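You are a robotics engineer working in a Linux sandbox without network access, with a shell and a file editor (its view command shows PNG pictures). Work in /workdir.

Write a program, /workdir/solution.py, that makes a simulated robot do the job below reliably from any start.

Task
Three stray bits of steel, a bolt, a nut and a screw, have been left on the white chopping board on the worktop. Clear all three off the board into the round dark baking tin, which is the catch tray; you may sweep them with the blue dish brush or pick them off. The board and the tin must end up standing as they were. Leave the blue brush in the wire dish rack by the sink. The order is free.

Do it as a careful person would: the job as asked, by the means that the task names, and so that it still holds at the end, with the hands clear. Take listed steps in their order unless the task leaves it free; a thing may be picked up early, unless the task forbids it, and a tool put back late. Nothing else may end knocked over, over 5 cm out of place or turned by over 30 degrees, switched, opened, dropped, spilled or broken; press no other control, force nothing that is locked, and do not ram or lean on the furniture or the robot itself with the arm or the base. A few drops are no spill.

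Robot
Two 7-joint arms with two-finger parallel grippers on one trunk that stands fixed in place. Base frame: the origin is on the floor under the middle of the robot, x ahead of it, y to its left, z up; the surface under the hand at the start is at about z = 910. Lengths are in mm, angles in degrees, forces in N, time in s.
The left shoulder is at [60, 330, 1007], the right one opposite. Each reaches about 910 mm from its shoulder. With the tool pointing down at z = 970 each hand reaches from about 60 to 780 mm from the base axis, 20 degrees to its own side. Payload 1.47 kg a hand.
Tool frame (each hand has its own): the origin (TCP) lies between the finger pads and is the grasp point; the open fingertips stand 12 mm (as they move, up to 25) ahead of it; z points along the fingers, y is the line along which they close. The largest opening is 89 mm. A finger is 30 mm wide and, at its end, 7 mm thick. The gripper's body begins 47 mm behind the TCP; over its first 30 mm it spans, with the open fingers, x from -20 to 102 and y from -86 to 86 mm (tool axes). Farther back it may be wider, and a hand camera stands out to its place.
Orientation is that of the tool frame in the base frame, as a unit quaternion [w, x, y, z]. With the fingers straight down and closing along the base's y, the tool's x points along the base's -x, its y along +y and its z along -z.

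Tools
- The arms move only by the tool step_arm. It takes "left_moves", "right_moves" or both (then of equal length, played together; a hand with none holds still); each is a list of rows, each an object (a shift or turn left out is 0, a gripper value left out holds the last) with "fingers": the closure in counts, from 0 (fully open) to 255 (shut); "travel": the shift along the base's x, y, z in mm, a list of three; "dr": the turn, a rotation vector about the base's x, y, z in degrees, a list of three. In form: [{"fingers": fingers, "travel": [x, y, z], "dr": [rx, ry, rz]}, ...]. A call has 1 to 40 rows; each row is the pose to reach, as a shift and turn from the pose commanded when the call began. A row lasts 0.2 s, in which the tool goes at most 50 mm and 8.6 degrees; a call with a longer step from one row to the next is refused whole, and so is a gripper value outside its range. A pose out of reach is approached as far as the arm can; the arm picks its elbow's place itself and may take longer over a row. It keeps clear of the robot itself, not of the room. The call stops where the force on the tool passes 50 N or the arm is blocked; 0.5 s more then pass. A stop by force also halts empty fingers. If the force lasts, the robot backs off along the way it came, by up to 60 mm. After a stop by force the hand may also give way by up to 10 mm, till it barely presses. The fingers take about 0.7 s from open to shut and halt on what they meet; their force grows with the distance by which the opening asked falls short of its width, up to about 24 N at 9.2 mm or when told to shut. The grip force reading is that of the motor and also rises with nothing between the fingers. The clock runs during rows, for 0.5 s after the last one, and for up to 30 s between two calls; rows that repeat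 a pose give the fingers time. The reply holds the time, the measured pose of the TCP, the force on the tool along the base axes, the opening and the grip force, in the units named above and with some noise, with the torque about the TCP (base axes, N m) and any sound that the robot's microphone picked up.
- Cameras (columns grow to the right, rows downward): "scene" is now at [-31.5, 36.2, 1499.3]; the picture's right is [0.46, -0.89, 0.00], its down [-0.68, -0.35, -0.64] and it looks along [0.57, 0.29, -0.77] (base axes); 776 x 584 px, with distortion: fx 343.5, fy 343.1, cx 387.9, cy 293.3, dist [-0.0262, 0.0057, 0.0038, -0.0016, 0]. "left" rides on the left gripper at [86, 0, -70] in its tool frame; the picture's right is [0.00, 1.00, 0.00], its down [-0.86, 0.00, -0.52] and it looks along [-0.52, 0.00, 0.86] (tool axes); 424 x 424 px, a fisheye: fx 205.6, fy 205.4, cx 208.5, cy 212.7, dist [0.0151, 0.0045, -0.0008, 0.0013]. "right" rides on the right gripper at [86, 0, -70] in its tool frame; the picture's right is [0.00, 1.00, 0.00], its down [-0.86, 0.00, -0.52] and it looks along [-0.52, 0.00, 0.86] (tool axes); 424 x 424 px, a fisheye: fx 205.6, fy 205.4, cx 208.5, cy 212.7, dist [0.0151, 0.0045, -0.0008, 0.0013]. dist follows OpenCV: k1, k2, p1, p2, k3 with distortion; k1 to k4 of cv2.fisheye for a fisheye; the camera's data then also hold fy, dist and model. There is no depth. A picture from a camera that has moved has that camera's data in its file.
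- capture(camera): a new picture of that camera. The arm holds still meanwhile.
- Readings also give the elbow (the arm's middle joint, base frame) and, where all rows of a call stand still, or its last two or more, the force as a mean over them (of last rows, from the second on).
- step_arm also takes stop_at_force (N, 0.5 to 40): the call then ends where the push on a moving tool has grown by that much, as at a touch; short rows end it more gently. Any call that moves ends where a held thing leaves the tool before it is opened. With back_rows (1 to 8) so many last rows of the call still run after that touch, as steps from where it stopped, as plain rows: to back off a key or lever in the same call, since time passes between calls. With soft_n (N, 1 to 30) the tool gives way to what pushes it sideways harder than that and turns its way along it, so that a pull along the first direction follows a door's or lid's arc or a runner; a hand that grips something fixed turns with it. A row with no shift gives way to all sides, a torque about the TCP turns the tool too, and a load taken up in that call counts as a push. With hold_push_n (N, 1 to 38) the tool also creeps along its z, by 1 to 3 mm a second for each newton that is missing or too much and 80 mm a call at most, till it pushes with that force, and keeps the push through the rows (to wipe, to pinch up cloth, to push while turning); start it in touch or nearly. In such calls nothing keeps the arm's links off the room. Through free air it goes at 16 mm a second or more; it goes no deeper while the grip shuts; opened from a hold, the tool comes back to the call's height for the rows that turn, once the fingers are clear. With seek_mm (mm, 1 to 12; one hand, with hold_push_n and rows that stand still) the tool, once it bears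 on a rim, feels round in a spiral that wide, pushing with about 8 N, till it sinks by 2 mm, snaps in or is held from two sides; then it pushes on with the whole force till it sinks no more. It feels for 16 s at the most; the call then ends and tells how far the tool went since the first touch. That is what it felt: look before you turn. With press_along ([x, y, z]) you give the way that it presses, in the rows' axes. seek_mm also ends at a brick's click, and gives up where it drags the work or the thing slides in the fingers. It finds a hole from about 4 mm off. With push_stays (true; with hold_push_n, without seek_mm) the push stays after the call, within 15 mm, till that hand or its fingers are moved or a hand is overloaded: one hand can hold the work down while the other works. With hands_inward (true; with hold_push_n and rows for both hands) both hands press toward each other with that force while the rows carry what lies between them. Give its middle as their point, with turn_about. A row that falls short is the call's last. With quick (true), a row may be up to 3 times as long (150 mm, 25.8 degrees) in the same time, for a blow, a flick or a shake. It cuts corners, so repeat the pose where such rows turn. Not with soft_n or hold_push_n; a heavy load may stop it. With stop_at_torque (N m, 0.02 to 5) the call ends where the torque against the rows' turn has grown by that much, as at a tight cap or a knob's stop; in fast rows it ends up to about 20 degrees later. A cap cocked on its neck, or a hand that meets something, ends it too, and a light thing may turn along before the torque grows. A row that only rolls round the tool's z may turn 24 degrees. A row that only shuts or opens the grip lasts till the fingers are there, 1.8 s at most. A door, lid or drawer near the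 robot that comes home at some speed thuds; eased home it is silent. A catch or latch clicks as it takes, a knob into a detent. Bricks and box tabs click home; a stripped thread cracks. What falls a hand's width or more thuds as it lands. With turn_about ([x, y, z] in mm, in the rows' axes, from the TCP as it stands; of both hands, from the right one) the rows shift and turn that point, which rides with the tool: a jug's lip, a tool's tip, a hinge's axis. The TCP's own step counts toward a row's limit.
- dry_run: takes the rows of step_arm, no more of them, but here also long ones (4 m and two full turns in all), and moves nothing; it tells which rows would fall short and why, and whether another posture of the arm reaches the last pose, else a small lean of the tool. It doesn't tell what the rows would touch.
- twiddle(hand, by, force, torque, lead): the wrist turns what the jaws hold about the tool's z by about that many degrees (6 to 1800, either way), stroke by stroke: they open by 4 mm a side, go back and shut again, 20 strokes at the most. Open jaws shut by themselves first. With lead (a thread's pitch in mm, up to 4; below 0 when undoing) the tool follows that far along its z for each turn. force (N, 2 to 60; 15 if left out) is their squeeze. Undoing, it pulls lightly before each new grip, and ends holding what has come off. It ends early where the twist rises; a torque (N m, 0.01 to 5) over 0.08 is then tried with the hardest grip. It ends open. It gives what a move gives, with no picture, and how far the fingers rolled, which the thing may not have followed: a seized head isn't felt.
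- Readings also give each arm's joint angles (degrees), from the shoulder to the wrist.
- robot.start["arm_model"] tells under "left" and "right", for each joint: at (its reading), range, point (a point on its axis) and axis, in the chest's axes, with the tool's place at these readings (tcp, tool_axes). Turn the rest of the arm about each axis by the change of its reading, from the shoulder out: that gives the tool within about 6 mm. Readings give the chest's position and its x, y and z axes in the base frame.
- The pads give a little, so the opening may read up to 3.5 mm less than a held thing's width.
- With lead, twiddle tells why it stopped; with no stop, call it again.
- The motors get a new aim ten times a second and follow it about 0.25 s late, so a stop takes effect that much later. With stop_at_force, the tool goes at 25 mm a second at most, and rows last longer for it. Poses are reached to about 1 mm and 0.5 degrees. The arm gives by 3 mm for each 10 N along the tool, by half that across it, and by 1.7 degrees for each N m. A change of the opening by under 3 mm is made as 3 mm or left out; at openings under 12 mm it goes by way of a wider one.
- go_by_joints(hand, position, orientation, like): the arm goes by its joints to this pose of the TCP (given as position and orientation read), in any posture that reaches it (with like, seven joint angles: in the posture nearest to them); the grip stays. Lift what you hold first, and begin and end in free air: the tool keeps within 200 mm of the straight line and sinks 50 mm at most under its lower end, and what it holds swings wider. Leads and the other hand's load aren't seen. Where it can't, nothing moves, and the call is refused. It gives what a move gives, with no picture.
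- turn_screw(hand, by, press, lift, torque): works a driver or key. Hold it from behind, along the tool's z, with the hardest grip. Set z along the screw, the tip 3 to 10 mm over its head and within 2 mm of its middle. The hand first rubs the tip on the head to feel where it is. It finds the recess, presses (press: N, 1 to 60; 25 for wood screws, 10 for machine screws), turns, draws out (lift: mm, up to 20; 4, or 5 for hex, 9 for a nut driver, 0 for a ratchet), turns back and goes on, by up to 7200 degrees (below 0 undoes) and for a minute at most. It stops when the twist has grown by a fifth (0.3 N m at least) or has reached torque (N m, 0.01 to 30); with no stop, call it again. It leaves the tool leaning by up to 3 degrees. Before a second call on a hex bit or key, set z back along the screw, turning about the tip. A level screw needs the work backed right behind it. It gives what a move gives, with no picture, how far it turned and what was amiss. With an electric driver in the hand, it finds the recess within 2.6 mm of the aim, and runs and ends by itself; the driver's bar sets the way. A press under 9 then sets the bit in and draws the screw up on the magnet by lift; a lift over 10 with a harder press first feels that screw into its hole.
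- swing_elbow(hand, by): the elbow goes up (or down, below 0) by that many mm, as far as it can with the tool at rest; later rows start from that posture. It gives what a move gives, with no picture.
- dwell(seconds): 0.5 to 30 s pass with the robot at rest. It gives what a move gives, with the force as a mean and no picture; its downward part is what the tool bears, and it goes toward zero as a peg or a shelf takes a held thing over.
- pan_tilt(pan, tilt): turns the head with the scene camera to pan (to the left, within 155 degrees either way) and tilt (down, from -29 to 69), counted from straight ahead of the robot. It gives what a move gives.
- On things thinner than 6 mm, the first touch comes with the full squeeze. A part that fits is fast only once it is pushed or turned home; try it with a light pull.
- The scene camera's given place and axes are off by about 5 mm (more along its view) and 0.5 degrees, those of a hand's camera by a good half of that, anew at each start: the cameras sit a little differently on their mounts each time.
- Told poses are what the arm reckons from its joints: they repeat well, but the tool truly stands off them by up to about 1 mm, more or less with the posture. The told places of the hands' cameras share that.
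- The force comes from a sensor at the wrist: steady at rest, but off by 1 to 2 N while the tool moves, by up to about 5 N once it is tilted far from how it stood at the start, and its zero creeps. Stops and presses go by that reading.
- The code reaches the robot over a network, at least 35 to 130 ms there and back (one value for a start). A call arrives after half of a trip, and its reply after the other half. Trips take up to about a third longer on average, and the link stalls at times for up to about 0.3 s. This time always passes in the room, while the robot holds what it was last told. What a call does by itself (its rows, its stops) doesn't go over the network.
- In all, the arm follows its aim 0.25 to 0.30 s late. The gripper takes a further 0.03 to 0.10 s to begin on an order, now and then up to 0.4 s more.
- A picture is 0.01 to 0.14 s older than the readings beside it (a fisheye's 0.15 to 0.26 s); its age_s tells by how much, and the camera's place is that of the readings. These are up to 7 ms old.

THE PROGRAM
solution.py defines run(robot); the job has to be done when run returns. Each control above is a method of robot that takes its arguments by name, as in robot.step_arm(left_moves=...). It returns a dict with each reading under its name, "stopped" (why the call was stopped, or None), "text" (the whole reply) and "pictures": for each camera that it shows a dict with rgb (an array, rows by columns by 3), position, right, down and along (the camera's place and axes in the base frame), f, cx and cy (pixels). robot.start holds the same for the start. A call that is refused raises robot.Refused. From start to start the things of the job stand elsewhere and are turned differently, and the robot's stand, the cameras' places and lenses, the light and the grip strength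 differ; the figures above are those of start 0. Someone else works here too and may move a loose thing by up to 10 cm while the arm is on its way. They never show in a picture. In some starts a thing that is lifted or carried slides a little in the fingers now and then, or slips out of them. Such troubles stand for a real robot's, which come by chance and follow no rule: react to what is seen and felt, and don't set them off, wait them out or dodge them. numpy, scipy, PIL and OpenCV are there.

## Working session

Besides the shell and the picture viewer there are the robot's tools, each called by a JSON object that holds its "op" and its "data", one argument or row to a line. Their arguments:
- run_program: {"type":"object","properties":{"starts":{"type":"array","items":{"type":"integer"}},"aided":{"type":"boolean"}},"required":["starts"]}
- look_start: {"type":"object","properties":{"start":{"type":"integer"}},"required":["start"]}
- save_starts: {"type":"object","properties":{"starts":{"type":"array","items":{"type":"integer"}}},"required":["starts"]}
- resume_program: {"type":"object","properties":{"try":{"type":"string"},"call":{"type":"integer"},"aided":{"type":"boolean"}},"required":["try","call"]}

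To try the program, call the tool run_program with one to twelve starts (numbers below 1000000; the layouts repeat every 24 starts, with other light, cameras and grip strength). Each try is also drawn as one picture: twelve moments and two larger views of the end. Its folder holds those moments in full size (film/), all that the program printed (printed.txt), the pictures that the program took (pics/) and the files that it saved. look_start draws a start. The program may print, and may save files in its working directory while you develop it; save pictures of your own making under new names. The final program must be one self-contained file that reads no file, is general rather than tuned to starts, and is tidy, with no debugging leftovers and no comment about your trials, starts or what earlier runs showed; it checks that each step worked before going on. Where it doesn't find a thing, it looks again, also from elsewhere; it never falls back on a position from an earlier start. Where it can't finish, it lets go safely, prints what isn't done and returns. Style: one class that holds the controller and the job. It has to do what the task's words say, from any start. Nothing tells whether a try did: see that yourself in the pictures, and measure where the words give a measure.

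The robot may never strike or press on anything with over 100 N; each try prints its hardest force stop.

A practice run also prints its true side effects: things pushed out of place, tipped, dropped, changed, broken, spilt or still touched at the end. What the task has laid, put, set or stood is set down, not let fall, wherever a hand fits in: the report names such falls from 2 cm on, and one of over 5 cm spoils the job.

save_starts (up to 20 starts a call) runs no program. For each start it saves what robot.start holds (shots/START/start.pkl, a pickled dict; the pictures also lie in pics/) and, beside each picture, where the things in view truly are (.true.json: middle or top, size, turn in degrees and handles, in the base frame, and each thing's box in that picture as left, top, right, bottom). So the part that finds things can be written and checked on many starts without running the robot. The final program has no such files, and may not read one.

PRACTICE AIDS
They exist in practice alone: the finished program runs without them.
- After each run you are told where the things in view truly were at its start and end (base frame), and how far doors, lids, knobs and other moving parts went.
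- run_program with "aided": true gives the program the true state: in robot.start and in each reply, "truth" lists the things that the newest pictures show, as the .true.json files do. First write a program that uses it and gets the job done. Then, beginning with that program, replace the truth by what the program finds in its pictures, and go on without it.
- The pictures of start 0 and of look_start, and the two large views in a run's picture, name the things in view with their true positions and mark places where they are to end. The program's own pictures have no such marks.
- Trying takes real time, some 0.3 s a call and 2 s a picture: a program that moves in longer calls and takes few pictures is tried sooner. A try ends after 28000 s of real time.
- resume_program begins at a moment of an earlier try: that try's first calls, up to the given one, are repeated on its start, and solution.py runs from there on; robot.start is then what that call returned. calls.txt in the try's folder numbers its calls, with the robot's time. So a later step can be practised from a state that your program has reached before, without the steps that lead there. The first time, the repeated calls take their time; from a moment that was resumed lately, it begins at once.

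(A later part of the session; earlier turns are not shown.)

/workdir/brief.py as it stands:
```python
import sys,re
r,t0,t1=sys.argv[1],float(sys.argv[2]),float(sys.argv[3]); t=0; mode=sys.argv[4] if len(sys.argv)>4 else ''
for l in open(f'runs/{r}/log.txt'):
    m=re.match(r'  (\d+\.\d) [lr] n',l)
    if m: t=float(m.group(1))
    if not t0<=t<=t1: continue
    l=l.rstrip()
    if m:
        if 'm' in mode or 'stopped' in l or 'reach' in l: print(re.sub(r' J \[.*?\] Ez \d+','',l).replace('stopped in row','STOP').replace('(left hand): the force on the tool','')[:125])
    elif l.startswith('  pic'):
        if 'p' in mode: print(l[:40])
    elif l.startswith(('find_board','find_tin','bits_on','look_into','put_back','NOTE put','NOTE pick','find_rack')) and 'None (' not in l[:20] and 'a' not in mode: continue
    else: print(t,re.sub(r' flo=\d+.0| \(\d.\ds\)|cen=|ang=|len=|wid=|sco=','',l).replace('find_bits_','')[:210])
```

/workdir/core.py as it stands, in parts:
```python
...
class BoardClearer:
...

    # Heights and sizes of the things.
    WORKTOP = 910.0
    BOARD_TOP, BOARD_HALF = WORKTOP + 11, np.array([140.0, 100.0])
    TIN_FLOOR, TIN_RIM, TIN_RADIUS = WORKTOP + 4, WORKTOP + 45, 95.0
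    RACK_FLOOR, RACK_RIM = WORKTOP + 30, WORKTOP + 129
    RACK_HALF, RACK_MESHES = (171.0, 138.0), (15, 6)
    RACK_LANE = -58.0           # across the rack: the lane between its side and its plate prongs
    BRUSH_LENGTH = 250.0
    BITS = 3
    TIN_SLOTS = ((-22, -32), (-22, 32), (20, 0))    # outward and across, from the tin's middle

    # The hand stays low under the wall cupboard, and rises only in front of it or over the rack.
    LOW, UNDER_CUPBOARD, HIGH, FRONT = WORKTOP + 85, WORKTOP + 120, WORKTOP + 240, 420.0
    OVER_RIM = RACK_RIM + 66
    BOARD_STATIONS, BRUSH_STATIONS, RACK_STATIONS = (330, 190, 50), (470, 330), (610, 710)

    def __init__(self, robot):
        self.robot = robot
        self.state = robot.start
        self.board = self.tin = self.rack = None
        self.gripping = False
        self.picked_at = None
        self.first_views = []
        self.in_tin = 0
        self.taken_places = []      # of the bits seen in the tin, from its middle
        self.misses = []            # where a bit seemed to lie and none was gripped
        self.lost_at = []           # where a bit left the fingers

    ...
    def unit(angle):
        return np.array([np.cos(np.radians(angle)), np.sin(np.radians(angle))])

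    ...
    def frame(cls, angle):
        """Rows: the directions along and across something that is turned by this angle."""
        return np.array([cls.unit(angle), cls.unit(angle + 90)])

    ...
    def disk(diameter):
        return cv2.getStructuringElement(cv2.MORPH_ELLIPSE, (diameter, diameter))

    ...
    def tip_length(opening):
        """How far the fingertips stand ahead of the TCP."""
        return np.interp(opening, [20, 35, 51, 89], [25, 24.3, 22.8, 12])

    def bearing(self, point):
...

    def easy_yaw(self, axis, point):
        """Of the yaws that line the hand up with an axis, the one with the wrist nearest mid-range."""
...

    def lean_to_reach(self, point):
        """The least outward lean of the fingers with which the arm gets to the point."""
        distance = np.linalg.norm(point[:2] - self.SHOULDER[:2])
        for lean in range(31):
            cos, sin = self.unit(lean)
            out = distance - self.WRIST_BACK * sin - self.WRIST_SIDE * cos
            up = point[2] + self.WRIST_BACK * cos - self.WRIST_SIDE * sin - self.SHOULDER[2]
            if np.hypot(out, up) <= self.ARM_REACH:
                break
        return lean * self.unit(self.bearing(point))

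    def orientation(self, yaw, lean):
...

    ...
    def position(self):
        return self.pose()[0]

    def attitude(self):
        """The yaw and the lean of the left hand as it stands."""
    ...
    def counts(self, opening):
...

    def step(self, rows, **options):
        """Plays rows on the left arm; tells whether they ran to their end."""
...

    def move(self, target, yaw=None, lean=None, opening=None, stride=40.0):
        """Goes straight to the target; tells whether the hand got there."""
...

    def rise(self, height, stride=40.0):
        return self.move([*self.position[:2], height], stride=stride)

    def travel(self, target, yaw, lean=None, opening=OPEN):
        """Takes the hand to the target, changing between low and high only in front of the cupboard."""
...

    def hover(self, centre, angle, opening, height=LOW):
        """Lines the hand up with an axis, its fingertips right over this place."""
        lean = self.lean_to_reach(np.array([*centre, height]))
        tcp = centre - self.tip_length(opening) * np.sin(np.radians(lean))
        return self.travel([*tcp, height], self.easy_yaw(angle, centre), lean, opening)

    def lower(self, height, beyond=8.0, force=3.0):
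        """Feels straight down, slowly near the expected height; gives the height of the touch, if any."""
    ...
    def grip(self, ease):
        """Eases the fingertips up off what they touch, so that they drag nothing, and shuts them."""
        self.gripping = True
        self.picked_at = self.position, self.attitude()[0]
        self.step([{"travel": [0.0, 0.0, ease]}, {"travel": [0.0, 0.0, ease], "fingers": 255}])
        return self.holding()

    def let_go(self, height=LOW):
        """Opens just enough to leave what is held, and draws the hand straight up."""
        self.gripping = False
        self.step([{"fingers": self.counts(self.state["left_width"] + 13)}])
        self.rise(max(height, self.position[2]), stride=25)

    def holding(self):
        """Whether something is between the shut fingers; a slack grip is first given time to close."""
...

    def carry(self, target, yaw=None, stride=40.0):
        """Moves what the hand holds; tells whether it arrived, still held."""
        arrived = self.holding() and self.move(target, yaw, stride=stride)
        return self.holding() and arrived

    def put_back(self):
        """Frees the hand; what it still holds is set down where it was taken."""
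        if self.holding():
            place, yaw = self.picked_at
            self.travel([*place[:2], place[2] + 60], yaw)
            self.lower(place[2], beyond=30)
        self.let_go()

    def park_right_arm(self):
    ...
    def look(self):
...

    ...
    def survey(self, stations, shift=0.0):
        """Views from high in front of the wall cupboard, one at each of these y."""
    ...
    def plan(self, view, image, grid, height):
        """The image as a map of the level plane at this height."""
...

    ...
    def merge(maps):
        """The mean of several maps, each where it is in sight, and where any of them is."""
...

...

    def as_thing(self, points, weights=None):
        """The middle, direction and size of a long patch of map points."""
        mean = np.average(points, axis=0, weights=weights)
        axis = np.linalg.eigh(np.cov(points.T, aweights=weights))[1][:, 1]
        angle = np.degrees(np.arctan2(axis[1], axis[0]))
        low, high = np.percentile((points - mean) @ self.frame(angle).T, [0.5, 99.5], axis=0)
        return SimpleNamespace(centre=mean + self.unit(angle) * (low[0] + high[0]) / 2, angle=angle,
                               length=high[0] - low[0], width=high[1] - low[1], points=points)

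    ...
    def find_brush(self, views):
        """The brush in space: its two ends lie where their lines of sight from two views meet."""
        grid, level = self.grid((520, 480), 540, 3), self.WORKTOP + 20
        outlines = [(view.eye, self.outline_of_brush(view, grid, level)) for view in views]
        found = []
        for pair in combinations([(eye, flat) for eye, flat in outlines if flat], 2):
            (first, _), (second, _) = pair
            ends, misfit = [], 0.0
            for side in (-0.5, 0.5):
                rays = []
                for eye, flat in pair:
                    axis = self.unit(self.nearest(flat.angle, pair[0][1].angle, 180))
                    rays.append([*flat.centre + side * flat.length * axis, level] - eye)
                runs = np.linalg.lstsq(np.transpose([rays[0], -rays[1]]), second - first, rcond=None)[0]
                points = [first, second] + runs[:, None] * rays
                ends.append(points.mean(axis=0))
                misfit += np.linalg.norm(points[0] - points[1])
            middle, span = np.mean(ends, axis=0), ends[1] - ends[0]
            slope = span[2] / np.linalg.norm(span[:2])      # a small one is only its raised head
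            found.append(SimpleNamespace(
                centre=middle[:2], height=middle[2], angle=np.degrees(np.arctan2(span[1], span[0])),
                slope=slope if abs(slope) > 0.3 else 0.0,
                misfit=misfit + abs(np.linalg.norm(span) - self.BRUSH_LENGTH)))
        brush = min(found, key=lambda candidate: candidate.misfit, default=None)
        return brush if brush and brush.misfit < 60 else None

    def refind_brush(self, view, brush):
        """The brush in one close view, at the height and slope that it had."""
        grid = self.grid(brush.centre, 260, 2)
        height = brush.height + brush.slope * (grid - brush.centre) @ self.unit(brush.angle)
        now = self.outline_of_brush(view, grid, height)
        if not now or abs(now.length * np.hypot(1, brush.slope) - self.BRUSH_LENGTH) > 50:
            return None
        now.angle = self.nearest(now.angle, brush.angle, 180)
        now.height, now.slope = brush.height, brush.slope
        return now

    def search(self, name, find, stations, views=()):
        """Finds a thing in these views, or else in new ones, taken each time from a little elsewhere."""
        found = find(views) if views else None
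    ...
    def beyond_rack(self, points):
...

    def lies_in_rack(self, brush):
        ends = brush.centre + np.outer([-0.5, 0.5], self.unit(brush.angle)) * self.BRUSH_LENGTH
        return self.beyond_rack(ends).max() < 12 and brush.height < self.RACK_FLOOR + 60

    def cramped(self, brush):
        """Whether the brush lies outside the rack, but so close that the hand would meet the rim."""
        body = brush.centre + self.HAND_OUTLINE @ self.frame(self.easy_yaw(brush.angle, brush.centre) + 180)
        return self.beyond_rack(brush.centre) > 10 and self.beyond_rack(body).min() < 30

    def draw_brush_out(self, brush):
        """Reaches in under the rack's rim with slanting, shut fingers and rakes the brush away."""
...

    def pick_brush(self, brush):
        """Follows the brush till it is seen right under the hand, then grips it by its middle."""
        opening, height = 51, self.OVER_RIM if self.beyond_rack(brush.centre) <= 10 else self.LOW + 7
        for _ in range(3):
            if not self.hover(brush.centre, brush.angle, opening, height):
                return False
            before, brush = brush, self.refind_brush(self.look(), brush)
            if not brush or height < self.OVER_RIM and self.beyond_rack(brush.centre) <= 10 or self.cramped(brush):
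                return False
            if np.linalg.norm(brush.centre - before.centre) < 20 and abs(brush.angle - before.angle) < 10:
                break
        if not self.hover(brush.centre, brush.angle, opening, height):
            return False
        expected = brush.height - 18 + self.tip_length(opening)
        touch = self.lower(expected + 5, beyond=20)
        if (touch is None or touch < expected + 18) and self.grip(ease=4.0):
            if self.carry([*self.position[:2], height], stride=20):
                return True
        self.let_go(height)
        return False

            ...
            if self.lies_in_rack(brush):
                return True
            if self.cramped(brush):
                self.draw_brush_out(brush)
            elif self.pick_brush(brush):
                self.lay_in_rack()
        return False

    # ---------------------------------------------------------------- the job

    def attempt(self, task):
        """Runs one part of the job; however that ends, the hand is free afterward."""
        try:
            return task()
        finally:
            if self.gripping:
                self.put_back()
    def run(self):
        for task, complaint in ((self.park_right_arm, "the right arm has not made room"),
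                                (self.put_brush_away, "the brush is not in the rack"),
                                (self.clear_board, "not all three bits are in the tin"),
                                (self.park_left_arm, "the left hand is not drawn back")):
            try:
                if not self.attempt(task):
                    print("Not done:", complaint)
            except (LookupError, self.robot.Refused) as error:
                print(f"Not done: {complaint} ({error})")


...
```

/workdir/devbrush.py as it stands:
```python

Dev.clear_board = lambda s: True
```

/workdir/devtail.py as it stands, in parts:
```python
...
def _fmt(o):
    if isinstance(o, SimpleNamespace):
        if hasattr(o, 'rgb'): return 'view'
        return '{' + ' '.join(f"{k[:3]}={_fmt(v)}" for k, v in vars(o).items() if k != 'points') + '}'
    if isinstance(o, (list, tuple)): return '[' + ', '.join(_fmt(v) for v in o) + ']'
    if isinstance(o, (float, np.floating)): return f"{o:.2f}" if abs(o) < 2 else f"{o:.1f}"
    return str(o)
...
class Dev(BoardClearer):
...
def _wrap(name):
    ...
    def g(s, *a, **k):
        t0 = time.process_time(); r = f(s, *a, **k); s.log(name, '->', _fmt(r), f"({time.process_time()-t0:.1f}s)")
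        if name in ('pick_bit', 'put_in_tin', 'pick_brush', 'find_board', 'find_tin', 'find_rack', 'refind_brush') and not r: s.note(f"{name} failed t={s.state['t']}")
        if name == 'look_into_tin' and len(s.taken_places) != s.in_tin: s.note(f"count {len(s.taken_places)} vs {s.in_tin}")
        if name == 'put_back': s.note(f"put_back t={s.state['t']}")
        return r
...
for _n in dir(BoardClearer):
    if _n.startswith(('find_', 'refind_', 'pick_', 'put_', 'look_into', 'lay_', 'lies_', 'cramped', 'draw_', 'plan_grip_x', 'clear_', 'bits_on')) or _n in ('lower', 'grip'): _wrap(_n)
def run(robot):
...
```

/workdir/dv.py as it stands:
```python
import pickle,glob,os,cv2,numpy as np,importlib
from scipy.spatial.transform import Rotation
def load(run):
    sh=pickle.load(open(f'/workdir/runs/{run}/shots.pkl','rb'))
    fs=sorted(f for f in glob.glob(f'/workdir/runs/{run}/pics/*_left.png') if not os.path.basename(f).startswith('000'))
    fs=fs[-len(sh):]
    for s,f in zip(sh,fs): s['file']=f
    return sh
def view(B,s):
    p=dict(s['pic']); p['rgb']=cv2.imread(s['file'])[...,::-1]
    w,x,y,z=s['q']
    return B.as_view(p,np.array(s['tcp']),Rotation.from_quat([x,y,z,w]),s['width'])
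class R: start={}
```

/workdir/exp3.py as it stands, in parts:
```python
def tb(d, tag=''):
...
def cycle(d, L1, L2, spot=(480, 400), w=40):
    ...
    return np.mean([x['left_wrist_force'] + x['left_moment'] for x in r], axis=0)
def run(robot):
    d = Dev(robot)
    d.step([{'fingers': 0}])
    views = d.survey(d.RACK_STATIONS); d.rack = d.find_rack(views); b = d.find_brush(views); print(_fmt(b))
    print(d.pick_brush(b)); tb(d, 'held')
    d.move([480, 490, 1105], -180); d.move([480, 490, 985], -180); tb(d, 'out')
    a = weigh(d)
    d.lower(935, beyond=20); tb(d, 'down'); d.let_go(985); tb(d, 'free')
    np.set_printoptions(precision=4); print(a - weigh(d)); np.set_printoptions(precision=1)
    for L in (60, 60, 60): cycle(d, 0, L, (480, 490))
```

```bash
cd /workdir; python - <<'E'
s=open('core.py').read()
def rep(a,b):
    global s
    assert s.count(a)==1,(s.count(a),a)
    s=s.replace(a,b)
rep('''    BRUSH_LENGTH = 250.0
''','''    BRUSH_LENGTH = 250.0
    BRUSH_BALANCE = 25.0        # from its middle toward its head
    UPRIGHT_WIDTH = 31.0        # its blue outline is wider than this only if the head's back faces up
''')
rep('''        self.gripping = False
        self.picked_at = None
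''','''        self.tall_things = np.empty((0, 2))
        self.gripping = False
        self.picked_at = None
''')
rep('''    def lean_to_reach(self, point):
        """The least outward lean of the fingers with which the arm gets to the point."""
        distance = np.linalg.norm(point[:2] - self.SHOULDER[:2])
        for lean in range(31):
            cos, sin = self.unit(lean)
            out = distance - self.WRIST_BACK * sin - self.WRIST_SIDE * cos
            up = point[2] + self.WRIST_BACK * cos - self.WRIST_SIDE * sin - self.SHOULDER[2]
            if np.hypot(out, up) <= self.ARM_REACH:
                break
        return lean * self.unit(self.bearing(point))
''','''    def lean_to_reach(self, point, needed=np.zeros(2)):
        """The least outward lean of the fingers, on top of one needed anyway, that gets them to the point."""
        outward = self.unit(self.bearing(point))
        if outward @ needed < 0:
            outward -= needed * (outward @ needed) / (needed @ needed)
        for extra in range(31):
            lean = needed + extra * outward
            *aside, along = self.orientation(0, lean).inv().apply(point - self.SHOULDER)
            if np.hypot(along - self.WRIST_BACK, np.hypot(*aside) - self.WRIST_SIDE) <= self.ARM_REACH:
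                break
        return lean
''')
rep('''    def rise(self, height, stride=40.0):
        return self.move([*self.position[:2], height], stride=stride)
''','''    def rise(self, height, lean=None, stride=40.0):
        return self.move([*self.position[:2], height], lean=lean, stride=stride)
''')
rep('''    def hover(self, centre, angle, opening, height=LOW):
        """Lines the hand up with an axis, its fingertips right over this place."""
        lean = self.lean_to_reach(np.array([*centre, height]))
''','''    def hover(self, centre, angle, opening, height=LOW, lean=np.zeros(2)):
        """Lines the hand up with an axis, its fingertips right over this place."""
        lean = self.lean_to_reach(np.array([*centre, height]), lean)
''')
rep('''        self.picked_at = self.position, self.attitude()[0]
''','''        self.picked_at = self.position, *self.attitude()
''')
rep('''    def let_go(self, height=LOW):
''','''    def let_go(self, height=LOW, lean=None):
''')
rep('''        self.rise(max(height, self.position[2]), stride=25)
''','''        self.rise(max(height, self.position[2]), lean, stride=25)
''')
rep('''    def carry(self, target, yaw=None, stride=40.0):
        """Moves what the hand holds; tells whether it arrived, still held."""
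        arrived = self.holding() and self.move(target, yaw, stride=stride)
''','''    def carry(self, target, yaw=None, lean=None, stride=40.0):
        """Moves what the hand holds; tells whether it arrived, still held."""
        arrived = self.holding() and self.move(target, yaw, lean, stride=stride)
''')
rep('''        if self.holding():
            place, yaw = self.picked_at
            self.travel([*place[:2], place[2] + 60], yaw)
            self.lower(place[2], beyond=30)
        self.let_go()
''','''        if not self.holding():
            return self.let_go()
        place, yaw, lean = self.picked_at
        height = self.clear_height(place[:2])
        self.travel([*place[:2], height], yaw, lean)
        self.lower(place[2], beyond=30)
        self.let_go(height, lean)
''')
rep('''    def as_thing(self, points, weights=None):
''','''    def find_tall_things(self, views):
        """The places over which all views show white at every height: the kitchen roll and the wall."""
        grid = self.grid((760, 440), 260, 4)
        maps = [self.plan(view, np.float32(view.rgb.min(axis=2) > 55), grid, self.WORKTOP + height)
                for view in views for height in (40, 90, 140, 190)]
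        white = cv2.GaussianBlur(self.merge(maps)[0], (0, 0), 2) > 0.92
        return grid[cv2.morphologyEx(white.astype(np.uint8), cv2.MORPH_OPEN, self.disk(17)) > 0]

    def as_thing(self, points, weights=None):
''')
rep('''            found.append(SimpleNamespace(
                centre=middle[:2], height=middle[2], angle=np.degrees(np.arctan2(span[1], span[0])),
                slope=slope if abs(slope) > 0.3 else 0.0,
''','''            found.append(SimpleNamespace(
                centre=middle[:2], height=middle[2], angle=np.degrees(np.arctan2(span[1], span[0])),
                slope=slope if abs(slope) > 0.3 else 0.0,
                width=max(flat.width * (eye[2] - middle[2]) / (eye[2] - level) for eye, flat in pair),
''')
rep('''        now.height, now.slope = brush.height, brush.slope
        return now
''','''        now.height, now.slope = brush.height, brush.slope
        along, across = self.frame(now.angle) @ (now.points - now.centre).T
        now.balance = self.BRUSH_BALANCE * np.sign(along[np.abs(across).argmax()]) * self.upright(now)
        return now
''')
a=s.index('    def lies_in_rack(self, brush):'); b=s.index('    def cramped(self, brush):')
s=s[:a]+'''    def over_rack(self, place):
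        return self.beyond_rack(place) <= 10

    def clear_height(self, place):
        """From this height on the hand can move about over the place."""
        return self.OVER_RIM if self.rack and self.over_rack(place) else self.LOW + 7

    def upright(self, brush):
        return brush.width > self.UPRIGHT_WIDTH

    def put_away(self, brush):
        """Whether the brush lies upright on the rack's floor."""
        ends = brush.centre + np.outer([-0.5, 0.5], self.unit(brush.angle)) * self.BRUSH_LENGTH
        return self.beyond_rack(ends).max() < 12 and brush.height < self.RACK_FLOOR + 60 and self.upright(brush)

    def hand_outline(self, place, angle):
        return place + self.HAND_OUTLINE @ self.frame(self.easy_yaw(angle, place) + 180)

'''+s[b:]
rep('''        body = brush.centre + self.HAND_OUTLINE @ self.frame(self.easy_yaw(brush.angle, brush.centre) + 180)
        return self.beyond_rack(brush.centre) > 10 and self.beyond_rack(body).min() < 30
''','''        body = self.hand_outline(brush.centre, brush.angle)
        return not self.over_rack(brush.centre) and self.beyond_rack(body).min() < 30
''')
a=s.index('    def pick_brush(self, brush):'); b=s.index('    # ---------------------------------------------------------------- the job')
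s=s[:a]+'''    def lean_past(self, place, angle):
        """The lean that keeps the hand's body off the tall things or, in the rack, off its nearest side."""
        near = self.grid(place, 150, 4)
        walls = near[self.beyond_rack(near) > 12] if self.over_rack(place) else self.tall_things
        if not len(walls):
            return np.zeros(2)
        gaps = np.linalg.norm(walls - place, axis=1)
        toward = (walls[gaps.argmin()] - place) / max(gaps.min(), 1)
        overlap = ((self.hand_outline(place, angle) - place) @ toward).max() + 8 - gaps.min()
        return np.clip(0.5 * overlap, 0, 25) * toward

    def hover_over_brush(self, place, angle):
        """The fingers open less if they must lean across the brush; gives that part of the lean, if they arrive."""
        lean = self.lean_past(place, angle)
        across = abs(lean @ self.unit(angle + 90))
        return self.hover(place, angle, 51 - 0.6 * across, self.clear_height(place), lean)

    def pick_brush(self, brush):
        """Follows the brush till it is seen right under the hand, and grips it; gives it as last seen."""
        height = self.clear_height(brush.centre)
        for _ in range(3):
            if not self.hover_over_brush(brush.centre, brush.angle):
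                return None
            before, brush = brush, self.refind_brush(self.look(), brush)
            if not brush or self.clear_height(brush.centre) != height or self.cramped(brush):
                return None
            if np.linalg.norm(brush.centre - before.centre) < 20 and abs(brush.angle - before.angle) < 10:
                break
        place = brush.centre + brush.balance * self.unit(brush.angle)
        if not self.hover_over_brush(place, brush.angle):
            return None
        (yaw, lean), opening = self.attitude(), self.state["left_width"]
        brush.offset = (place - brush.centre) @ self.unit(yaw + 180)
        # Of leaning fingers, the lower one rises as they shut.
        rising = (opening - 20) / 2 * abs(np.sin(np.radians(lean @ self.unit(yaw + 90))))
        expected = brush.height + brush.slope * brush.balance - 18 + self.tip_length(opening) + rising
        touch = self.lower(expected + 5, beyond=20)
        ease = 1.8 + self.tip_length(0) - self.tip_length(opening) - rising
        if (touch is None or touch < expected + 18) and self.grip(ease):
            if self.carry([*self.position[:2], height], lean=lean, stride=20):
                return brush
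        return self.let_go(height, lean)

    def by_rack(self, brush, along, across):
        """Where the hand must be for the held brush to lie there, counted from the rack's middle."""
        return self.rack.centre + (along + brush.offset, across) @ self.frame(self.rack.angle)

    def carry_along(self, route):
        """Takes the held brush along the route, in line with the rack; it is put back if the way is barred."""
        if all(self.carry(point, self.rack.angle - 180) for point in route):
            return True
        self.give_up_carrying()
        return False

    def give_up_carrying(self):
        if self.position[2] > self.LOW + 15 or self.over_rack(self.position[:2]):
            self.rise(self.OVER_RIM)
        self.put_back()

    def lay_in_rack(self, brush):
        """Carries the brush low to the rack, lifts it over the side and sets it down along the free lane."""
        spot, beside = self.by_rack(brush, 0, self.RACK_LANE), self.by_rack(brush, *self.BESIDE_RACK)
        route = [[*spot, self.OVER_RIM], [*spot, self.RACK_RIM + 20]]
        if self.position[2] < self.RACK_RIM:
            route = [[*beside, self.LOW], [*beside, self.OVER_RIM], *route]
        if self.carry_along(route):
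            expected = self.RACK_FLOOR + 27
            touch = self.lower(expected, beyond=12, force=5.0)
            if touch is not None and touch < expected + 30:
                return self.let_go(self.OVER_RIM)
            self.give_up_carrying()

    def roll_over(self, brush):
        """Sets a tipped brush down with the hand leaning far over; a roll or two bring it onto its bristles."""
        beside, toward_rack = self.by_rack(brush, *self.BESIDE_RACK), self.unit(self.rack.angle + 90)
        lean = 62 * toward_rack
        if self.carry_along([[*beside, self.position[2]], [*beside, self.LOW]]):
            if self.carry([*beside, self.LOW], lean=lean):
                self.lower(self.WORKTOP + 38, beyond=15, force=2.0)
            self.gripping = False
            self.step([{"travel": [0.0, 0.0, 7.0], "fingers": self.counts(self.state["left_width"] + 14)}] * 2)
            self.move(self.position + [*-45 * toward_rack, 25], lean=lean, stride=10)
            self.rise(self.LOW + 10)

    def put_brush_away(self):
        """Tells whether the brush was seen to lie upright in the rack."""
        for rounds_left in range(14, 0, -1):
            views = self.survey(self.RACK_STATIONS)
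            self.rack = self.search("rack", self.find_rack, self.RACK_STATIONS, views)
            brush = self.find_brush(views)
            if brush and self.put_away(brush):
                return True
            views += self.survey(self.BRUSH_STATIONS)
            self.tall_things = self.find_tall_things(views)
            brush = self.search("brush", self.find_brush, self.BRUSH_STATIONS[::-1] + self.RACK_STATIONS, views)
            if self.put_away(brush):
                return True
            if self.cramped(brush):
                self.draw_brush_out(brush)
            elif held := self.pick_brush(brush):
                if self.upright(held) or rounds_left <= 3:
                    self.lay_in_rack(held)
                else:
                    self.roll_over(held)
        return False

'''+s[b:]
rep('''    BRUSH_LENGTH = 250.0
''','''    BESIDE_RACK = (-68.0, -295.0)   # along and across the rack: a free strip of worktop
    BRUSH_LENGTH = 250.0
''')
rep('"the brush is not in the rack"','"the brush does not lie upright in the rack"')
open('core.py','w').write(s)
E
sed -i "s/'lies_', 'cramped'/'roll_', 'lean_past', 'cramped'/; s/if name == 'put_back'/if name == 'roll_over': s.note(f\"roll t={s.state['t']}\")\n        if name == 'put_back'/; s/    if isinstance(o, (list, tuple)): return/    if isinstance(o, np.ndarray) and len(o) > 9: return f'{len(o)} points'\n    if isinstance(o, (list, tuple)): return/" devtail.py
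python - <<'E'
import sys; sys.path.insert(0,'/workdir')
import numpy as np, core, core_v3
from dv import R
A,B=core_v3.BoardClearer(R),core.BoardClearer(R)
for p in ([600,736,1105],[686,442,1002],[500,-50,995],[666,-39,995],[400,400,1000]):
    p=np.array(p,float); print(A.lean_to_reach(p),B.lean_to_reach(p),B.lean_to_reach(p,np.array([0,-20.])))
E
grep -n "42.7\|41.5\|41.6" runs/011_start55/calls.txt; grep -n "MOVED\|pic" runs/011_start55/log.txt | head -20; sed -n 22,34p runs/011_start55/calls.txt
```

```text
[11.19004544  8.41325639] [11.19004544  8.41325639] [ 23.9786688 -20.       ]
[0. 0.] [0. 0.] [  0. -20.]
[ 0. -0.] [0. 0.] [  0. -20.]
[ 8.54116895 -5.2008108 ] [ 8.54116895 -5.2008108 ] [  0. -20.]
[0. 0.] [0. 0.] [  0. -20.]
27:27 41.5 s step_arm
28:28 41.6 s capture
41:41 59.8 s step_arm
96:96 141.5 s step_arm
3:  pic 0 look/survey/put_brush_away
5:  pic 1 look/survey/put_brush_away
10:  pic 2 look/survey/put_brush_away
12:  pic 3 look/survey/put_brush_away
20:  pic 4 look/pick_brush/g
30:pick_brush -> True (0.0s)
43:   MOVED dish brush [497.0, 463.0, 930.0] [546.0, 421.0, 922.0] 32.0 142
44:  pic 5 look/survey/put_brush_away
46:  pic 6 look/survey/put_brush_away
51:  pic 7 look/survey/put_brush_away
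53:  pic 8 look/survey/put_brush_away
61:  pic 9 look/pick_brush/g
71:pick_brush -> True (0.1s)
83:   MOVED dish brush [546.0, 421.0, 922.0] [600.0, 738.0, 953.0] -7.0 142
84:  pic 10 look/survey/put_brush_away
86:  pic 11 look/survey/put_brush_away
92:  pic 12 look/survey/clear_board
94:  pic 13 look/survey/clear_board
96:  pic 14 look/survey/clear_board
103:  pic 15 look/look_closely/bits_on_board
22 34.0 s step_arm
23 35.6 s step_arm
24 36.4 s step_arm
25 37.5 s step_arm
26 38.3 s step_arm
27 41.5 s step_arm
28 41.6 s capture
29 43.1 s step_arm
30 43.1 s capture
31 46.1 s step_arm
32 46.1 s capture
33 48.4 s step_arm
34 48.5 s capture
```

```bash
cd /workdir; cat core.py devtail.py devbrush.py > solution.py
```

```text
(no output)
```

{"op": "resume_program", "data": {
  "try": "011_start55",
  "call": 26,
  "aided": true
}}

```text
start 55: the program ran to its end; ended at 356 s after 230 calls; force stops 0; side effects: dish brush tipped; picture: runs/028_start55/film.png
truly, at the start (base frame, mm): bolt middle [600.0, 260.0, 926.0], turned -90.0 degrees; sandwich tin middle [514.0, 0.0, 933.0], turned -178.0 degrees; steel nut middle [520.0, 260.0, 924.0], turned -90.0 degrees; dish brush middle [497.0, 463.0, 930.0], turned 53.0 degrees; dish rack top [590.0, 730.0, 941.0], turned 0.0 degrees; dishwasher start button middle [404.0, 95.0, 794.0], slid to -0.0 (shut 0.0, open 3.0); dishwasher programme button middle [404.0, 151.0, 794.0], slid to -0.0 (shut 0.0, open 3.0); chopping board middle [560.0, 230.0, 915.0], turned 0.0 degrees; front left burner cap middle [565.0, -270.0, 940.0], turned -90.0 degrees; front left pan support middle [565.0, -270.0, 938.0], turned -90.0 degrees; oven function knob middle [395.0, -230.0, 792.0], turned to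 0.0 degrees (shut 0.0, open 180.0)
truly, at the end (base frame, mm): bolt middle [600.0, 260.0, 926.0], turned -90.0 degrees; sandwich tin middle [514.0, 0.0, 933.0], turned -178.0 degrees; steel nut middle [520.0, 260.0, 924.0], turned -90.0 degrees; dish brush middle [546.0, 475.0, 922.0], turned 69.0 degrees; chopping board middle [560.0, 230.0, 915.0], turned 0.0 degrees; gas hob front left knob middle [460.0, -440.0, 929.0], turned to 0.0 degrees (shut 0.0, open 160.0); gas hob back left knob middle [460.0, -506.0, 929.0], turned to 0.0 degrees (shut 0.0, open 160.0); gas hob back right knob middle [460.0, -572.0, 929.0], turned to 0.0 degrees (shut 0.0, open 160.0); front left burner cap middle [565.0, -270.0, 940.0], turned -90.0 degrees; front left pan support middle [565.0, -270.0, 938.0], turned -90.0 degrees; oven temperature knob middle [395.0, -405.0, 792.0], turned to 0.0 degrees (shut 0.0, open 260.0); oven function knob middle [395.0, -230.0, 792.0], turned to 0.0 degrees (shut 0.0, open 180.0); dishwasher programme button middle [404.0, 151.0, 794.0], slid to -0.0 (shut 0.0, open 3.0); gas hob front right knob middle [460.0, -638.0, 929.0], turned to 0.0 degrees (shut 0.0, open 160.0); kitchen roll middle [810.0, 426.0, 1043.0], turned -90.0 degrees; dishwasher start button middle [404.0, 95.0, 794.0], slid to -0.0 (shut 0.0, open 3.0)
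truly, parts that move: dishwasher start button slides from 0 (shut) to 3 (open) mm: -0 at the start, -0 to -0 on the way, -0 at the end; dishwasher programme button slides from 0 (shut) to 3 (open) mm: -0 at the start, -0 to -0 on the way, -0 at the end; oven function knob turns from 0 (shut) to 180 (open) degrees: 0 at the start, 0 to 0 on the way, 0 at the end; gas hob front left knob turns from 0 (shut) to 160 (open) degrees: 0 at the start, 0 to 0 on the way, 0 at the end; gas hob back left knob turns from 0 (shut) to 160 (open) degrees: 0 at the start, 0 to 0 on the way, 0 at the end; gas hob back right knob turns from 0 (shut) to 160 (open) degrees: 0 at the start, 0 to 0 on the way, 0 at the end; oven temperature knob turns from 0 (shut) to 260 (open) degrees: 0 at the start, 0 to 0 on the way, 0 at the end; gas hob front right knob turns from 0 (shut) to 160 (open) degrees: 0 at the start, 0 to 0 on the way, 0 at the end
Not done: the brush does not lie upright in the rack
t=356.1 pics=69 minElbow=1254 in_tin=0 | roll t=80.3 | refind_brush failed t=144.0 | pick_brush failed t=144.0 | refind_brush failed t=162.5 | pick_brush failed t=162.5 | refind_brush failed t=181.8 | pick_brush failed t=181.8 | refind_brush failed t=200.2 | pick_brush failed t=200.2 | refind_brush failed t=220.5
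```

```bash
cd /workdir; python brief.py 028_start55 0 165 m | cut -c1-200; python - <<'E'
import cv2,numpy as np,glob
fs=sorted(glob.glob('/workdir/runs/028_start55/pics/*_left.png'))
print(len(fs))
ims=[cv2.imread(f) for f in fs[4:5]+fs[7:10]+fs[12:16]]
cv2.imwrite('/workdir/viz/a.png',np.vstack([np.hstack(ims[:4]),np.hstack(ims[4:])]))
E
```

```text
  39.7 r n4 [280.2, -350.1, 1149.8] F [0.1, 0.0, 0.3] w 88.8 0.0
  43.0 l n13 [470.2, 610.3, 1150.0] F [0.0, 0.1, 0.1] w 88.8 0.2
  44.5 l n4 [470.3, 710.6, 1149.8] F [-0.3, 0.2, -0.1] w 88.8 0.0
44.5 find_brush -> {[518.7 428.4] hei=938.6 -133.5 slo=0.00 27.3 mis=31.6}
44.5 put_away -> False
  47.6 l n7 [419.9, 469.1, 1150.1] F [-0.1, 0.2, 0.3] w 88.8 0.1
  49.9 l n4 [420.6, 330.5, 1150.6] F [0.1, 0.5, 0.3] w 88.8 0.0
49.9 find_tall_things -> 3505 points
49.9 find_brush -> {[536.8 420.9] hei=922.6 -142.8 slo=0.00 22.8 mis=17.7}
49.9 put_away -> False
49.9 cramped -> False
49.9 clear_height -> 1002.0
49.9 lean_past -> [0. 0.]
49.9 clear_height -> 1002.0
  52.4 l n4 [418.9, 330.9, 1150.0] F [0.3, 0.3, 0.2] w 50.9 0.1
  54.5 l n7 [420.6, 420.4, 1149.8] F [0.1, 0.0, 0.1] w 50.9 0.0
  55.9 l n4 [419.6, 420.5, 1002.6] F [-0.1, 0.1, 0.4] w 50.9 0.1
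  57.3 l n4 [537.7, 421.4, 1001.1] F [-0.5, 0.3, 0.6] w 50.9 0.0
57.3 refind_brush -> {[536.1 420.6] -141.3 223.2 22.5 hei=922.6 slo=0.00 bal=0.00}
57.3 clear_height -> 1002.0
57.3 cramped -> False
57.3 lean_past -> [0. 0.]
57.3 clear_height -> 1002.0
  58.9 l n4 [535.5, 420.0, 1002.5] F [0.4, 0.5, 0.2] w 50.9 0.1
  62.0 l n6 [535.6, 420.5, 939.2] F [0.1, 0.2, 0.4] w 50.9 0.1
  64.1 l n18 [535.6, 420.6, 932.7] F [-0.1, 0.6, 1.1] w 50.9 0.0 STOP 7  changed by as much as was asked; the commanded pose 
64.1 lower -> 932.7
  65.5 l n2 [535.6, 420.1, 937.0] F [0.5, 0.0, 0.9] w 19.7 27.7
65.5 grip -> True
  67.0 l n4 [535.6, 420.8, 1001.9] F [0.2, 0.3, -0.9] w 19.2 28.1
67.0 pick_brush -> {[536.1 420.6] -141.3 223.2 22.5 hei=922.6 slo=0.00 bal=0.00 off=0.00}
  68.7 l n5 [521.5, 501.1, 1001.7] F [0.4, 0.2, -0.8] w 19.2 27.8
  69.5 l n1 [522.6, 500.4, 995.0] F [-0.1, 0.0, -0.3] w 19.2 28.2
  71.8 l n8 [521.9, 501.2, 994.7] F [-0.3, 0.2, -0.9] w 19.2 27.5
  74.0 l n4 [522.2, 501.2, 955.7] F [0.3, -0.1, 0.3] w 19.2 27.8
  75.3 l n16 [522.0, 501.4, 955.1] F [-0.2, 0.1, 0.6] w 19.2 27.8 STOP 3  changed by as much as was asked; the commanded pose
75.3 lower -> 955.1
  76.3 l n2 [521.8, 501.5, 962.0] F [-0.1, -0.1, -0.2] w 32.9 0.1
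  78.1 l n6 [521.9, 456.0, 987.3] F [-0.3, 0.2, -0.5] w 32.9 0.0
  80.3 l n8 [521.2, 456.7, 1005.2] F [-0.2, 0.9, 0.0] w 32.9 0.1
80.3 roll_over -> None
80.3 NOTE roll t=80.3
  81.9 l n4 [420.1, 456.3, 1004.1] F [-0.1, 0.4, 0.4] w 88.3 0.0
  83.5 l n4 [420.4, 456.3, 1150.9] F [0.2, 0.4, 0.6] w 88.3 0.1
  86.8 l n13 [470.3, 610.7, 1149.4] F [-0.3, 0.2, -0.4] w 88.3 0.1
86.8    MOVED dish brush [546.0, 421.0, 922.0] [525.0, 542.0, 922.0] 2.0 165
  88.3 l n4 [469.8, 710.1, 1149.5] F [0.0, 0.1, 0.0] w 88.3 0.1
88.3 find_brush -> {[500.1 544.6] hei=922.4 -179.5 slo=0.00 28.1 mis=49.5}
88.3 put_away -> False
  91.3 l n7 [419.9, 469.5, 1150.8] F [0.1, 0.3, 0.5] w 88.3 0.0
  92.8 l n4 [419.8, 330.2, 1149.7] F [0.0, 0.6, 0.4] w 88.3 0.2
92.8 find_tall_things -> 3442 points
92.8 find_brush -> {[508.5 543. ] hei=916.1 179.6 slo=0.00 28.7 mis=43.1}
92.8 put_away -> False
92.8 cramped -> True
  94.6 l n4 [420.2, 330.4, 1150.1] F [0.4, 0.5, 0.2] w 0.0 23.2
  97.6 l n12 [419.4, 430.7, 1150.4] F [0.1, 0.3, 0.1] w 0.0 22.4
  99.3 l n5 [420.5, 430.9, 982.0] F [0.2, 0.2, 0.5] w 0.0 22.6
  101.1 l n6 [508.7, 431.8, 981.4] F [0.5, 0.4, 0.1] w 0.0 22.9
  108.3 l n33 [508.4, 556.3, 984.0] F [-0.1, 0.1, -0.1] w 0.0 22.7
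  110.1 l n3 [508.8, 556.3, 956.8] F [-0.3, 0.2, -0.1] w 0.0 23.2
  114.0 l n18 [509.1, 556.6, 936.3] F [0.0, 0.1, 0.2] w 0.0 22.4 STOP 17  changed by as much as was asked; the commanded pose
114.0 lower -> 936.3
  120.5 l n29 [508.8, 445.6, 936.9] F [-0.2, 0.1, -0.2] w 0.0 22.8
  121.9 l n4 [508.1, 420.3, 977.5] F [0.3, 0.2, 0.1] w 0.0 22.6
  123.8 l n6 [509.4, 421.4, 995.2] F [-0.2, 0.3, 0.2] w 0.0 22.5
123.8 draw_brush_out -> None
  125.3 l n4 [419.1, 420.6, 1004.5] F [0.2, 0.2, 0.4] w 88.8 0.0
  126.8 l n4 [419.6, 421.7, 1150.3] F [0.7, 0.5, 0.0] w 88.8 0.0
  130.0 l n13 [470.8, 610.1, 1150.0] F [0.1, 0.5, 0.3] w 88.8 0.0
130.0    MOVED dish brush [525.0, 542.0, 922.0] [546.0, 475.0, 922.0] 69.0 165
  131.6 l n4 [469.3, 710.1, 1149.8] F [0.0, -0.1, -0.2] w 88.8 0.1
131.6 find_brush -> {[527.4 451.7] hei=927.0 70.6 slo=0.00 30.6 mis=55.0}
131.6 put_away -> False
  135.4 l n7 [420.5, 470.8, 1149.6] F [0.0, 0.3, 0.0] w 88.8 0.2
  136.9 l n4 [420.1, 330.0, 1150.5] F [0.3, 0.3, -0.1] w 88.8 0.0
136.9 find_tall_things -> 3785 points
136.9 find_brush -> {[532.4 453.9] hei=924.7 68.8 slo=0.00 28.6 mis=51.3}
136.9 put_away -> False
136.9 cramped -> False
136.9 clear_height -> 1002.0
136.9 lean_past -> [ 0. -0.]
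136.9 clear_height -> 1002.0
  139.6 l n4 [420.3, 328.9, 1150.1] F [0.1, 0.7, 0.2] w 50.9 0.1
  141.1 l n4 [418.7, 454.8, 1149.8] F [-0.6, 0.3, 0.9] w 50.9 0.1
  142.5 l n4 [421.1, 452.8, 1001.9] F [0.5, 0.0, 0.7] w 50.9 0.1
  144.0 l n4 [532.3, 454.1, 1001.9] F [0.1, 0.3, -0.2] w 50.9 0.1
144.0 refind_brush -> None
144.0 NOTE refind_brush failed t=144.0
144.0 pick_brush -> None
  145.7 l n4 [419.6, 454.2, 1004.5] F [0.5, 0.5, 0.4] w 88.8 0.0
  147.1 l n4 [420.2, 453.9, 1150.2] F [0.3, 0.6, -0.3] w 88.8 0.1
  148.7 l n5 [470.5, 611.0, 1151.4] F [-0.3, 0.1, 0.6] w 88.8 0.1
  150.3 l n4 [469.6, 709.7, 1148.2] F [-0.1, 0.3, 0.1] w 88.8 0.2
150.3 find_brush -> None
  154.0 l n7 [419.8, 470.4, 1150.5] F [0.0, 0.3, 0.0] w 88.8 0.1
  155.5 l n4 [419.9, 329.6, 1149.6] F [-0.1, 0.6, 0.1] w 88.8 0.1
155.5 find_tall_things -> 3664 points
155.5 find_brush -> {[526.9 454.6] hei=931.8 71.4 slo=0.00 28.2 mis=50.7}
155.5 put_away -> False
155.5 cramped -> False
155.5 clear_height -> 1002.0
155.5 lean_past -> [ 0. -0.]
155.5 clear_height -> 1002.0
  158.1 l n4 [420.1, 328.6, 1150.1] F [0.1, 0.5, 0.4] w 50.9 0.1
  159.5 l n4 [420.3, 455.9, 1150.2] F [0.0, 0.3, 0.0] w 50.9 0.1
  161.0 l n4 [419.5, 453.8, 1002.0] F [0.2, 0.5, 0.4] w 50.9 0.0
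  162.5 l n4 [527.8, 454.5, 1002.3] F [0.1, 0.6, 0.1] w 50.9 0.0
162.5 refind_brush -> None
162.5 NOTE refind_brush failed t=162.5
162.5 pick_brush -> None
  164.2 l n4 [419.1, 454.2, 1004.7] F [0.3, 0.3, 0.6] w 88.8 0.1
69
```

View /workdir/viz/a.png

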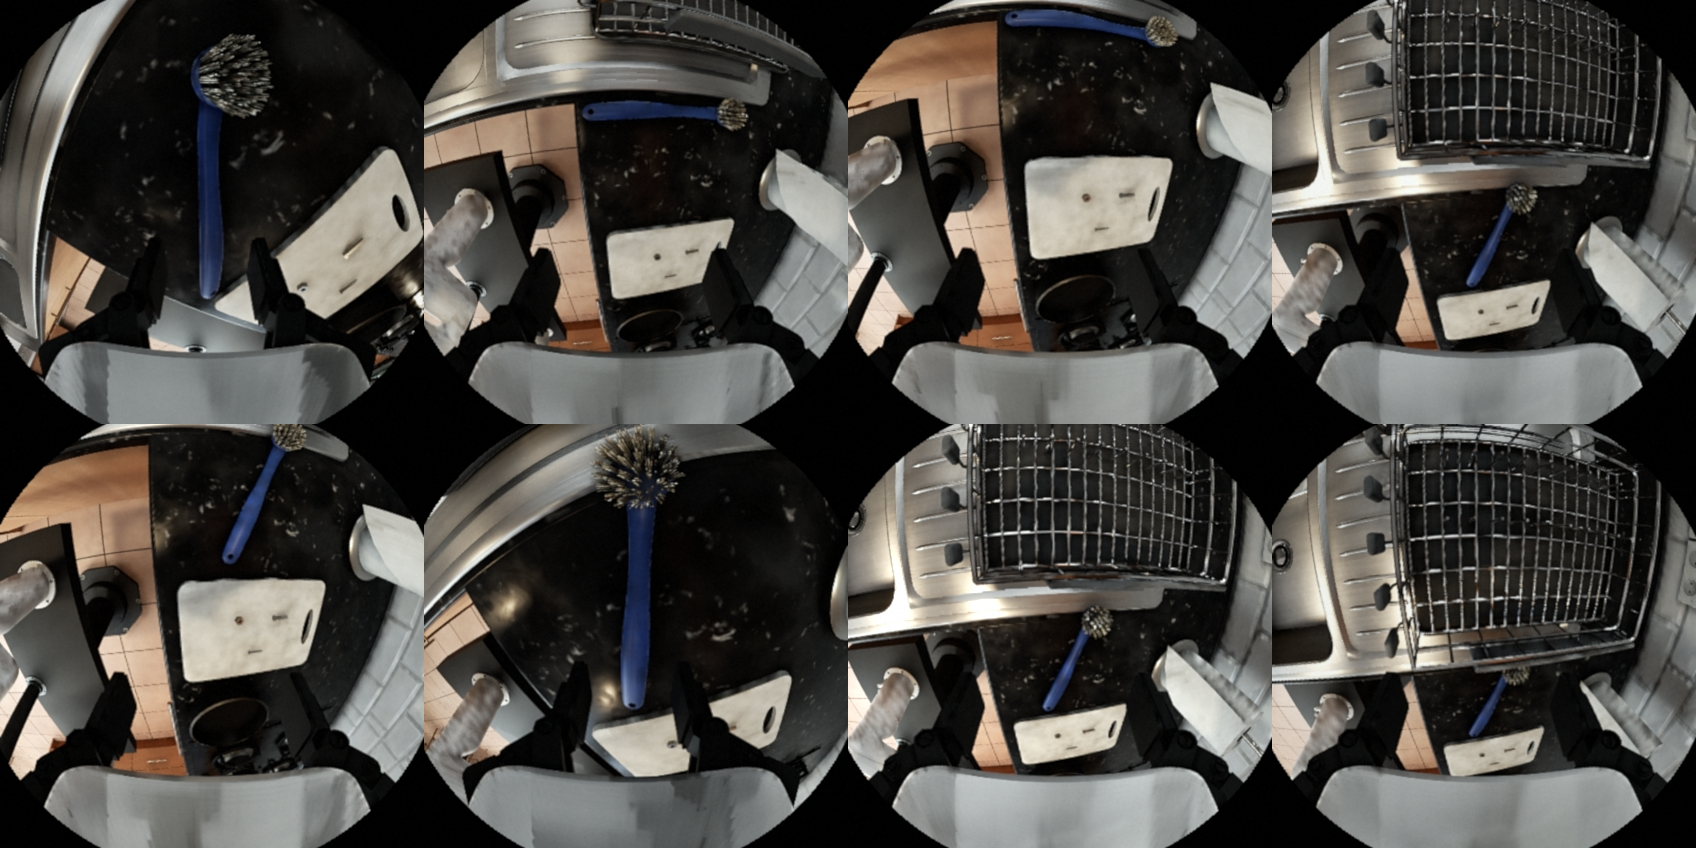

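```bash
cd /workdir; python - <<'E'
s=open('exp2.py').read()
s=s[:s.index('def run(')]+'''
def run(robot):
    d = Dev(robot)
    d.travel([420, 420, 1010], -150); tb(d, 'start')
    for L1, L2 in ((0, 0), (-20, 0), (20, 0), (0, 72), (-25, 72), (-25, 72)):
        if cycle(d, L1, L2, (520, 470))['tilt'] < 30: break
'''
open('exp3.py','w').write(s)
E
cat core.py devtail.py exp3.py > solution.py
```

```text
(no output)
```

{"op": "resume_program", "data": {
  "try": "011_start55",
  "call": 26,
  "aided": true
}}

```text
start 55: the program ran to its end; ended at 173 s after 89 calls; force stops 0; side effects: dish brush tipped; picture: runs/029_start55/film.png
truly, at the start (base frame, mm): bolt middle [600.0, 260.0, 926.0], turned -90.0 degrees; sandwich tin middle [514.0, 0.0, 933.0], turned -178.0 degrees; steel nut middle [520.0, 260.0, 924.0], turned -90.0 degrees; dish brush middle [497.0, 463.0, 930.0], turned 53.0 degrees; dish rack top [590.0, 730.0, 941.0], turned 0.0 degrees; dishwasher start button middle [404.0, 95.0, 794.0], slid to -0.0 (shut 0.0, open 3.0); dishwasher programme button middle [404.0, 151.0, 794.0], slid to -0.0 (shut 0.0, open 3.0); chopping board middle [560.0, 230.0, 915.0], turned 0.0 degrees; front left burner cap middle [565.0, -270.0, 940.0], turned -90.0 degrees; front left pan support middle [565.0, -270.0, 938.0], turned -90.0 degrees; oven function knob middle [395.0, -230.0, 792.0], turned to 0.0 degrees (shut 0.0, open 180.0)
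truly, at the end (base frame, mm): bolt middle [600.0, 260.0, 926.0], turned -90.0 degrees; sandwich tin middle [514.0, 0.0, 933.0], turned -178.0 degrees; steel nut middle [520.0, 260.0, 924.0], turned -90.0 degrees; steel screw middle [560.0, 190.0, 925.0], turned -90.0 degrees; dish brush middle [491.0, 454.0, 922.0], turned 47.0 degrees; dish rack top [590.0, 730.0, 941.0], turned 0.0 degrees; chopping board middle [560.0, 230.0, 915.0], turned 0.0 degrees; gas hob front left knob middle [460.0, -440.0, 929.0], turned to 0.0 degrees (shut 0.0, open 160.0); kitchen roll middle [810.0, 426.0, 1043.0], turned -90.0 degrees; kitchen roll holder middle [825.0, 415.0, 1084.0], turned -90.0 degrees; gas hob back left knob middle [460.0, -506.0, 929.0], turned to 0.0 degrees (shut 0.0, open 160.0); dish rack middle [581.0, 794.0, 973.0], turned 0.0 degrees; gas hob back right knob middle [460.0, -572.0, 929.0], turned to 0.0 degrees (shut 0.0, open 160.0); front left burner cap middle [565.0, -270.0, 940.0], turned -90.0 degrees; front left pan support middle [565.0, -270.0, 938.0], turned -90.0 degrees; oven temperature knob middle [395.0, -405.0, 792.0], turned to 0.0 degrees (shut 0.0, open 260.0)
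truly, parts that move: dishwasher start button slides from 0 (shut) to 3 (open) mm: -0 at the start, -0 to -0 on the way, -0 at the end; dishwasher programme button slides from 0 (shut) to 3 (open) mm: -0 at the start, -0 to -0 on the way, -0 at the end; oven function knob turns from 0 (shut) to 180 (open) degrees: 0 at the start, 0 to 0 on the way, 0 at the end; gas hob front left knob turns from 0 (shut) to 160 (open) degrees: 0 at the start, 0 to 0 on the way, 0 at the end; gas hob back left knob turns from 0 (shut) to 160 (open) degrees: 0 at the start, 0 to 0 on the way, 0 at the end; gas hob back right knob turns from 0 (shut) to 160 (open) degrees: 0 at the start, 0 to 0 on the way, 0 at the end; oven temperature knob turns from 0 (shut) to 260 (open) degrees: 0 at the start, 0 to 0 on the way, 0 at the end; tap spout turns from 0 (shut) to 100 (open) degrees: 0 at the start, 0 to 0 on the way, 0 at the end
start [546.0, 421.0, 922.0] yaw 32.0 tilt 142 hd [492.0, 383.0, 921.0] w 88.8 [ 420.  420. 1010.]
held 0 [546.0, 417.0, 971.0] yaw 24.0 tilt 136 hd [489.0, 386.0, 970.0] w 18.5 [546. 420. 985.]
down 0 [519.0, 467.0, 923.0] yaw -8.0 tilt 136 hd [454.0, 472.0, 922.0] w 18.0 [521. 470. 937.]
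after [519.0, 467.0, 922.0] yaw -7.0 tilt 142 hd [454.0, 472.0, 921.0] w 88.3 [ 520.  470. 1011.]
held -20 [517.0, 470.0, 960.0] yaw -17.0 tilt 131 hd [454.0, 486.0, 958.0] w 15.1 [521. 483. 981.]
down 0 [518.0, 465.0, 925.0] yaw -13.0 tilt 110 hd [453.0, 474.0, 923.0] w 14.9 [520. 470. 949.]
after [518.0, 462.0, 926.0] yaw -13.0 tilt 100 hd [453.0, 471.0, 924.0] w 88.3 [ 520.  470. 1010.]
held 20 [512.0, 449.0, 967.0] yaw -25.0 tilt 112 hd [451.0, 471.0, 966.0] w 18.0 [514. 446. 983.]
down 0 [519.0, 466.0, 924.0] yaw -9.0 tilt 132 hd [454.0, 472.0, 922.0] w 18.0 [521. 470. 940.]
after [519.0, 468.0, 922.0] yaw -8.0 tilt 142 hd [454.0, 473.0, 921.0] w 88.3 [ 520.  470. 1010.]
held 0 [517.0, 466.0, 970.0] yaw -15.0 tilt 136 hd [454.0, 479.0, 969.0] w 18.5 [519. 469. 985.]
down 72 [519.0, 483.0, 948.0] yaw -8.0 tilt 65 hd [454.0, 486.0, 951.0] w 18.5 [520. 470. 956.]
after [493.0, 452.0, 923.0] yaw 44.0 tilt 138 hd [443.0, 410.0, 921.0] w 88.3 [ 521.  470. 1010.]
held -25 [490.0, 456.0, 923.0] yaw 48.0 tilt 138 hd [443.0, 411.0, 921.0] w 0.0 [480. 464. 970.]
down 72 [490.0, 456.0, 923.0] yaw 48.0 tilt 138 hd [443.0, 411.0, 921.0] w 0.0 [520. 470. 947.]
after [490.0, 456.0, 923.0] yaw 48.0 tilt 138 hd [443.0, 411.0, 921.0] w 88.3 [ 521.  470. 1011.]
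held -25 [490.0, 454.0, 923.0] yaw 47.0 tilt 163 hd [444.0, 408.0, 919.0] w 0.0 [477. 467. 979.]
down 72 [491.0, 454.0, 922.0] yaw 47.0 tilt 165 hd [444.0, 408.0, 919.0] w 0.0 [520. 470. 947.]
after [491.0, 454.0, 922.0] yaw 47.0 tilt 165 hd [444.0, 408.0, 919.0] w 88.3 [ 521.  469. 1011.]
```

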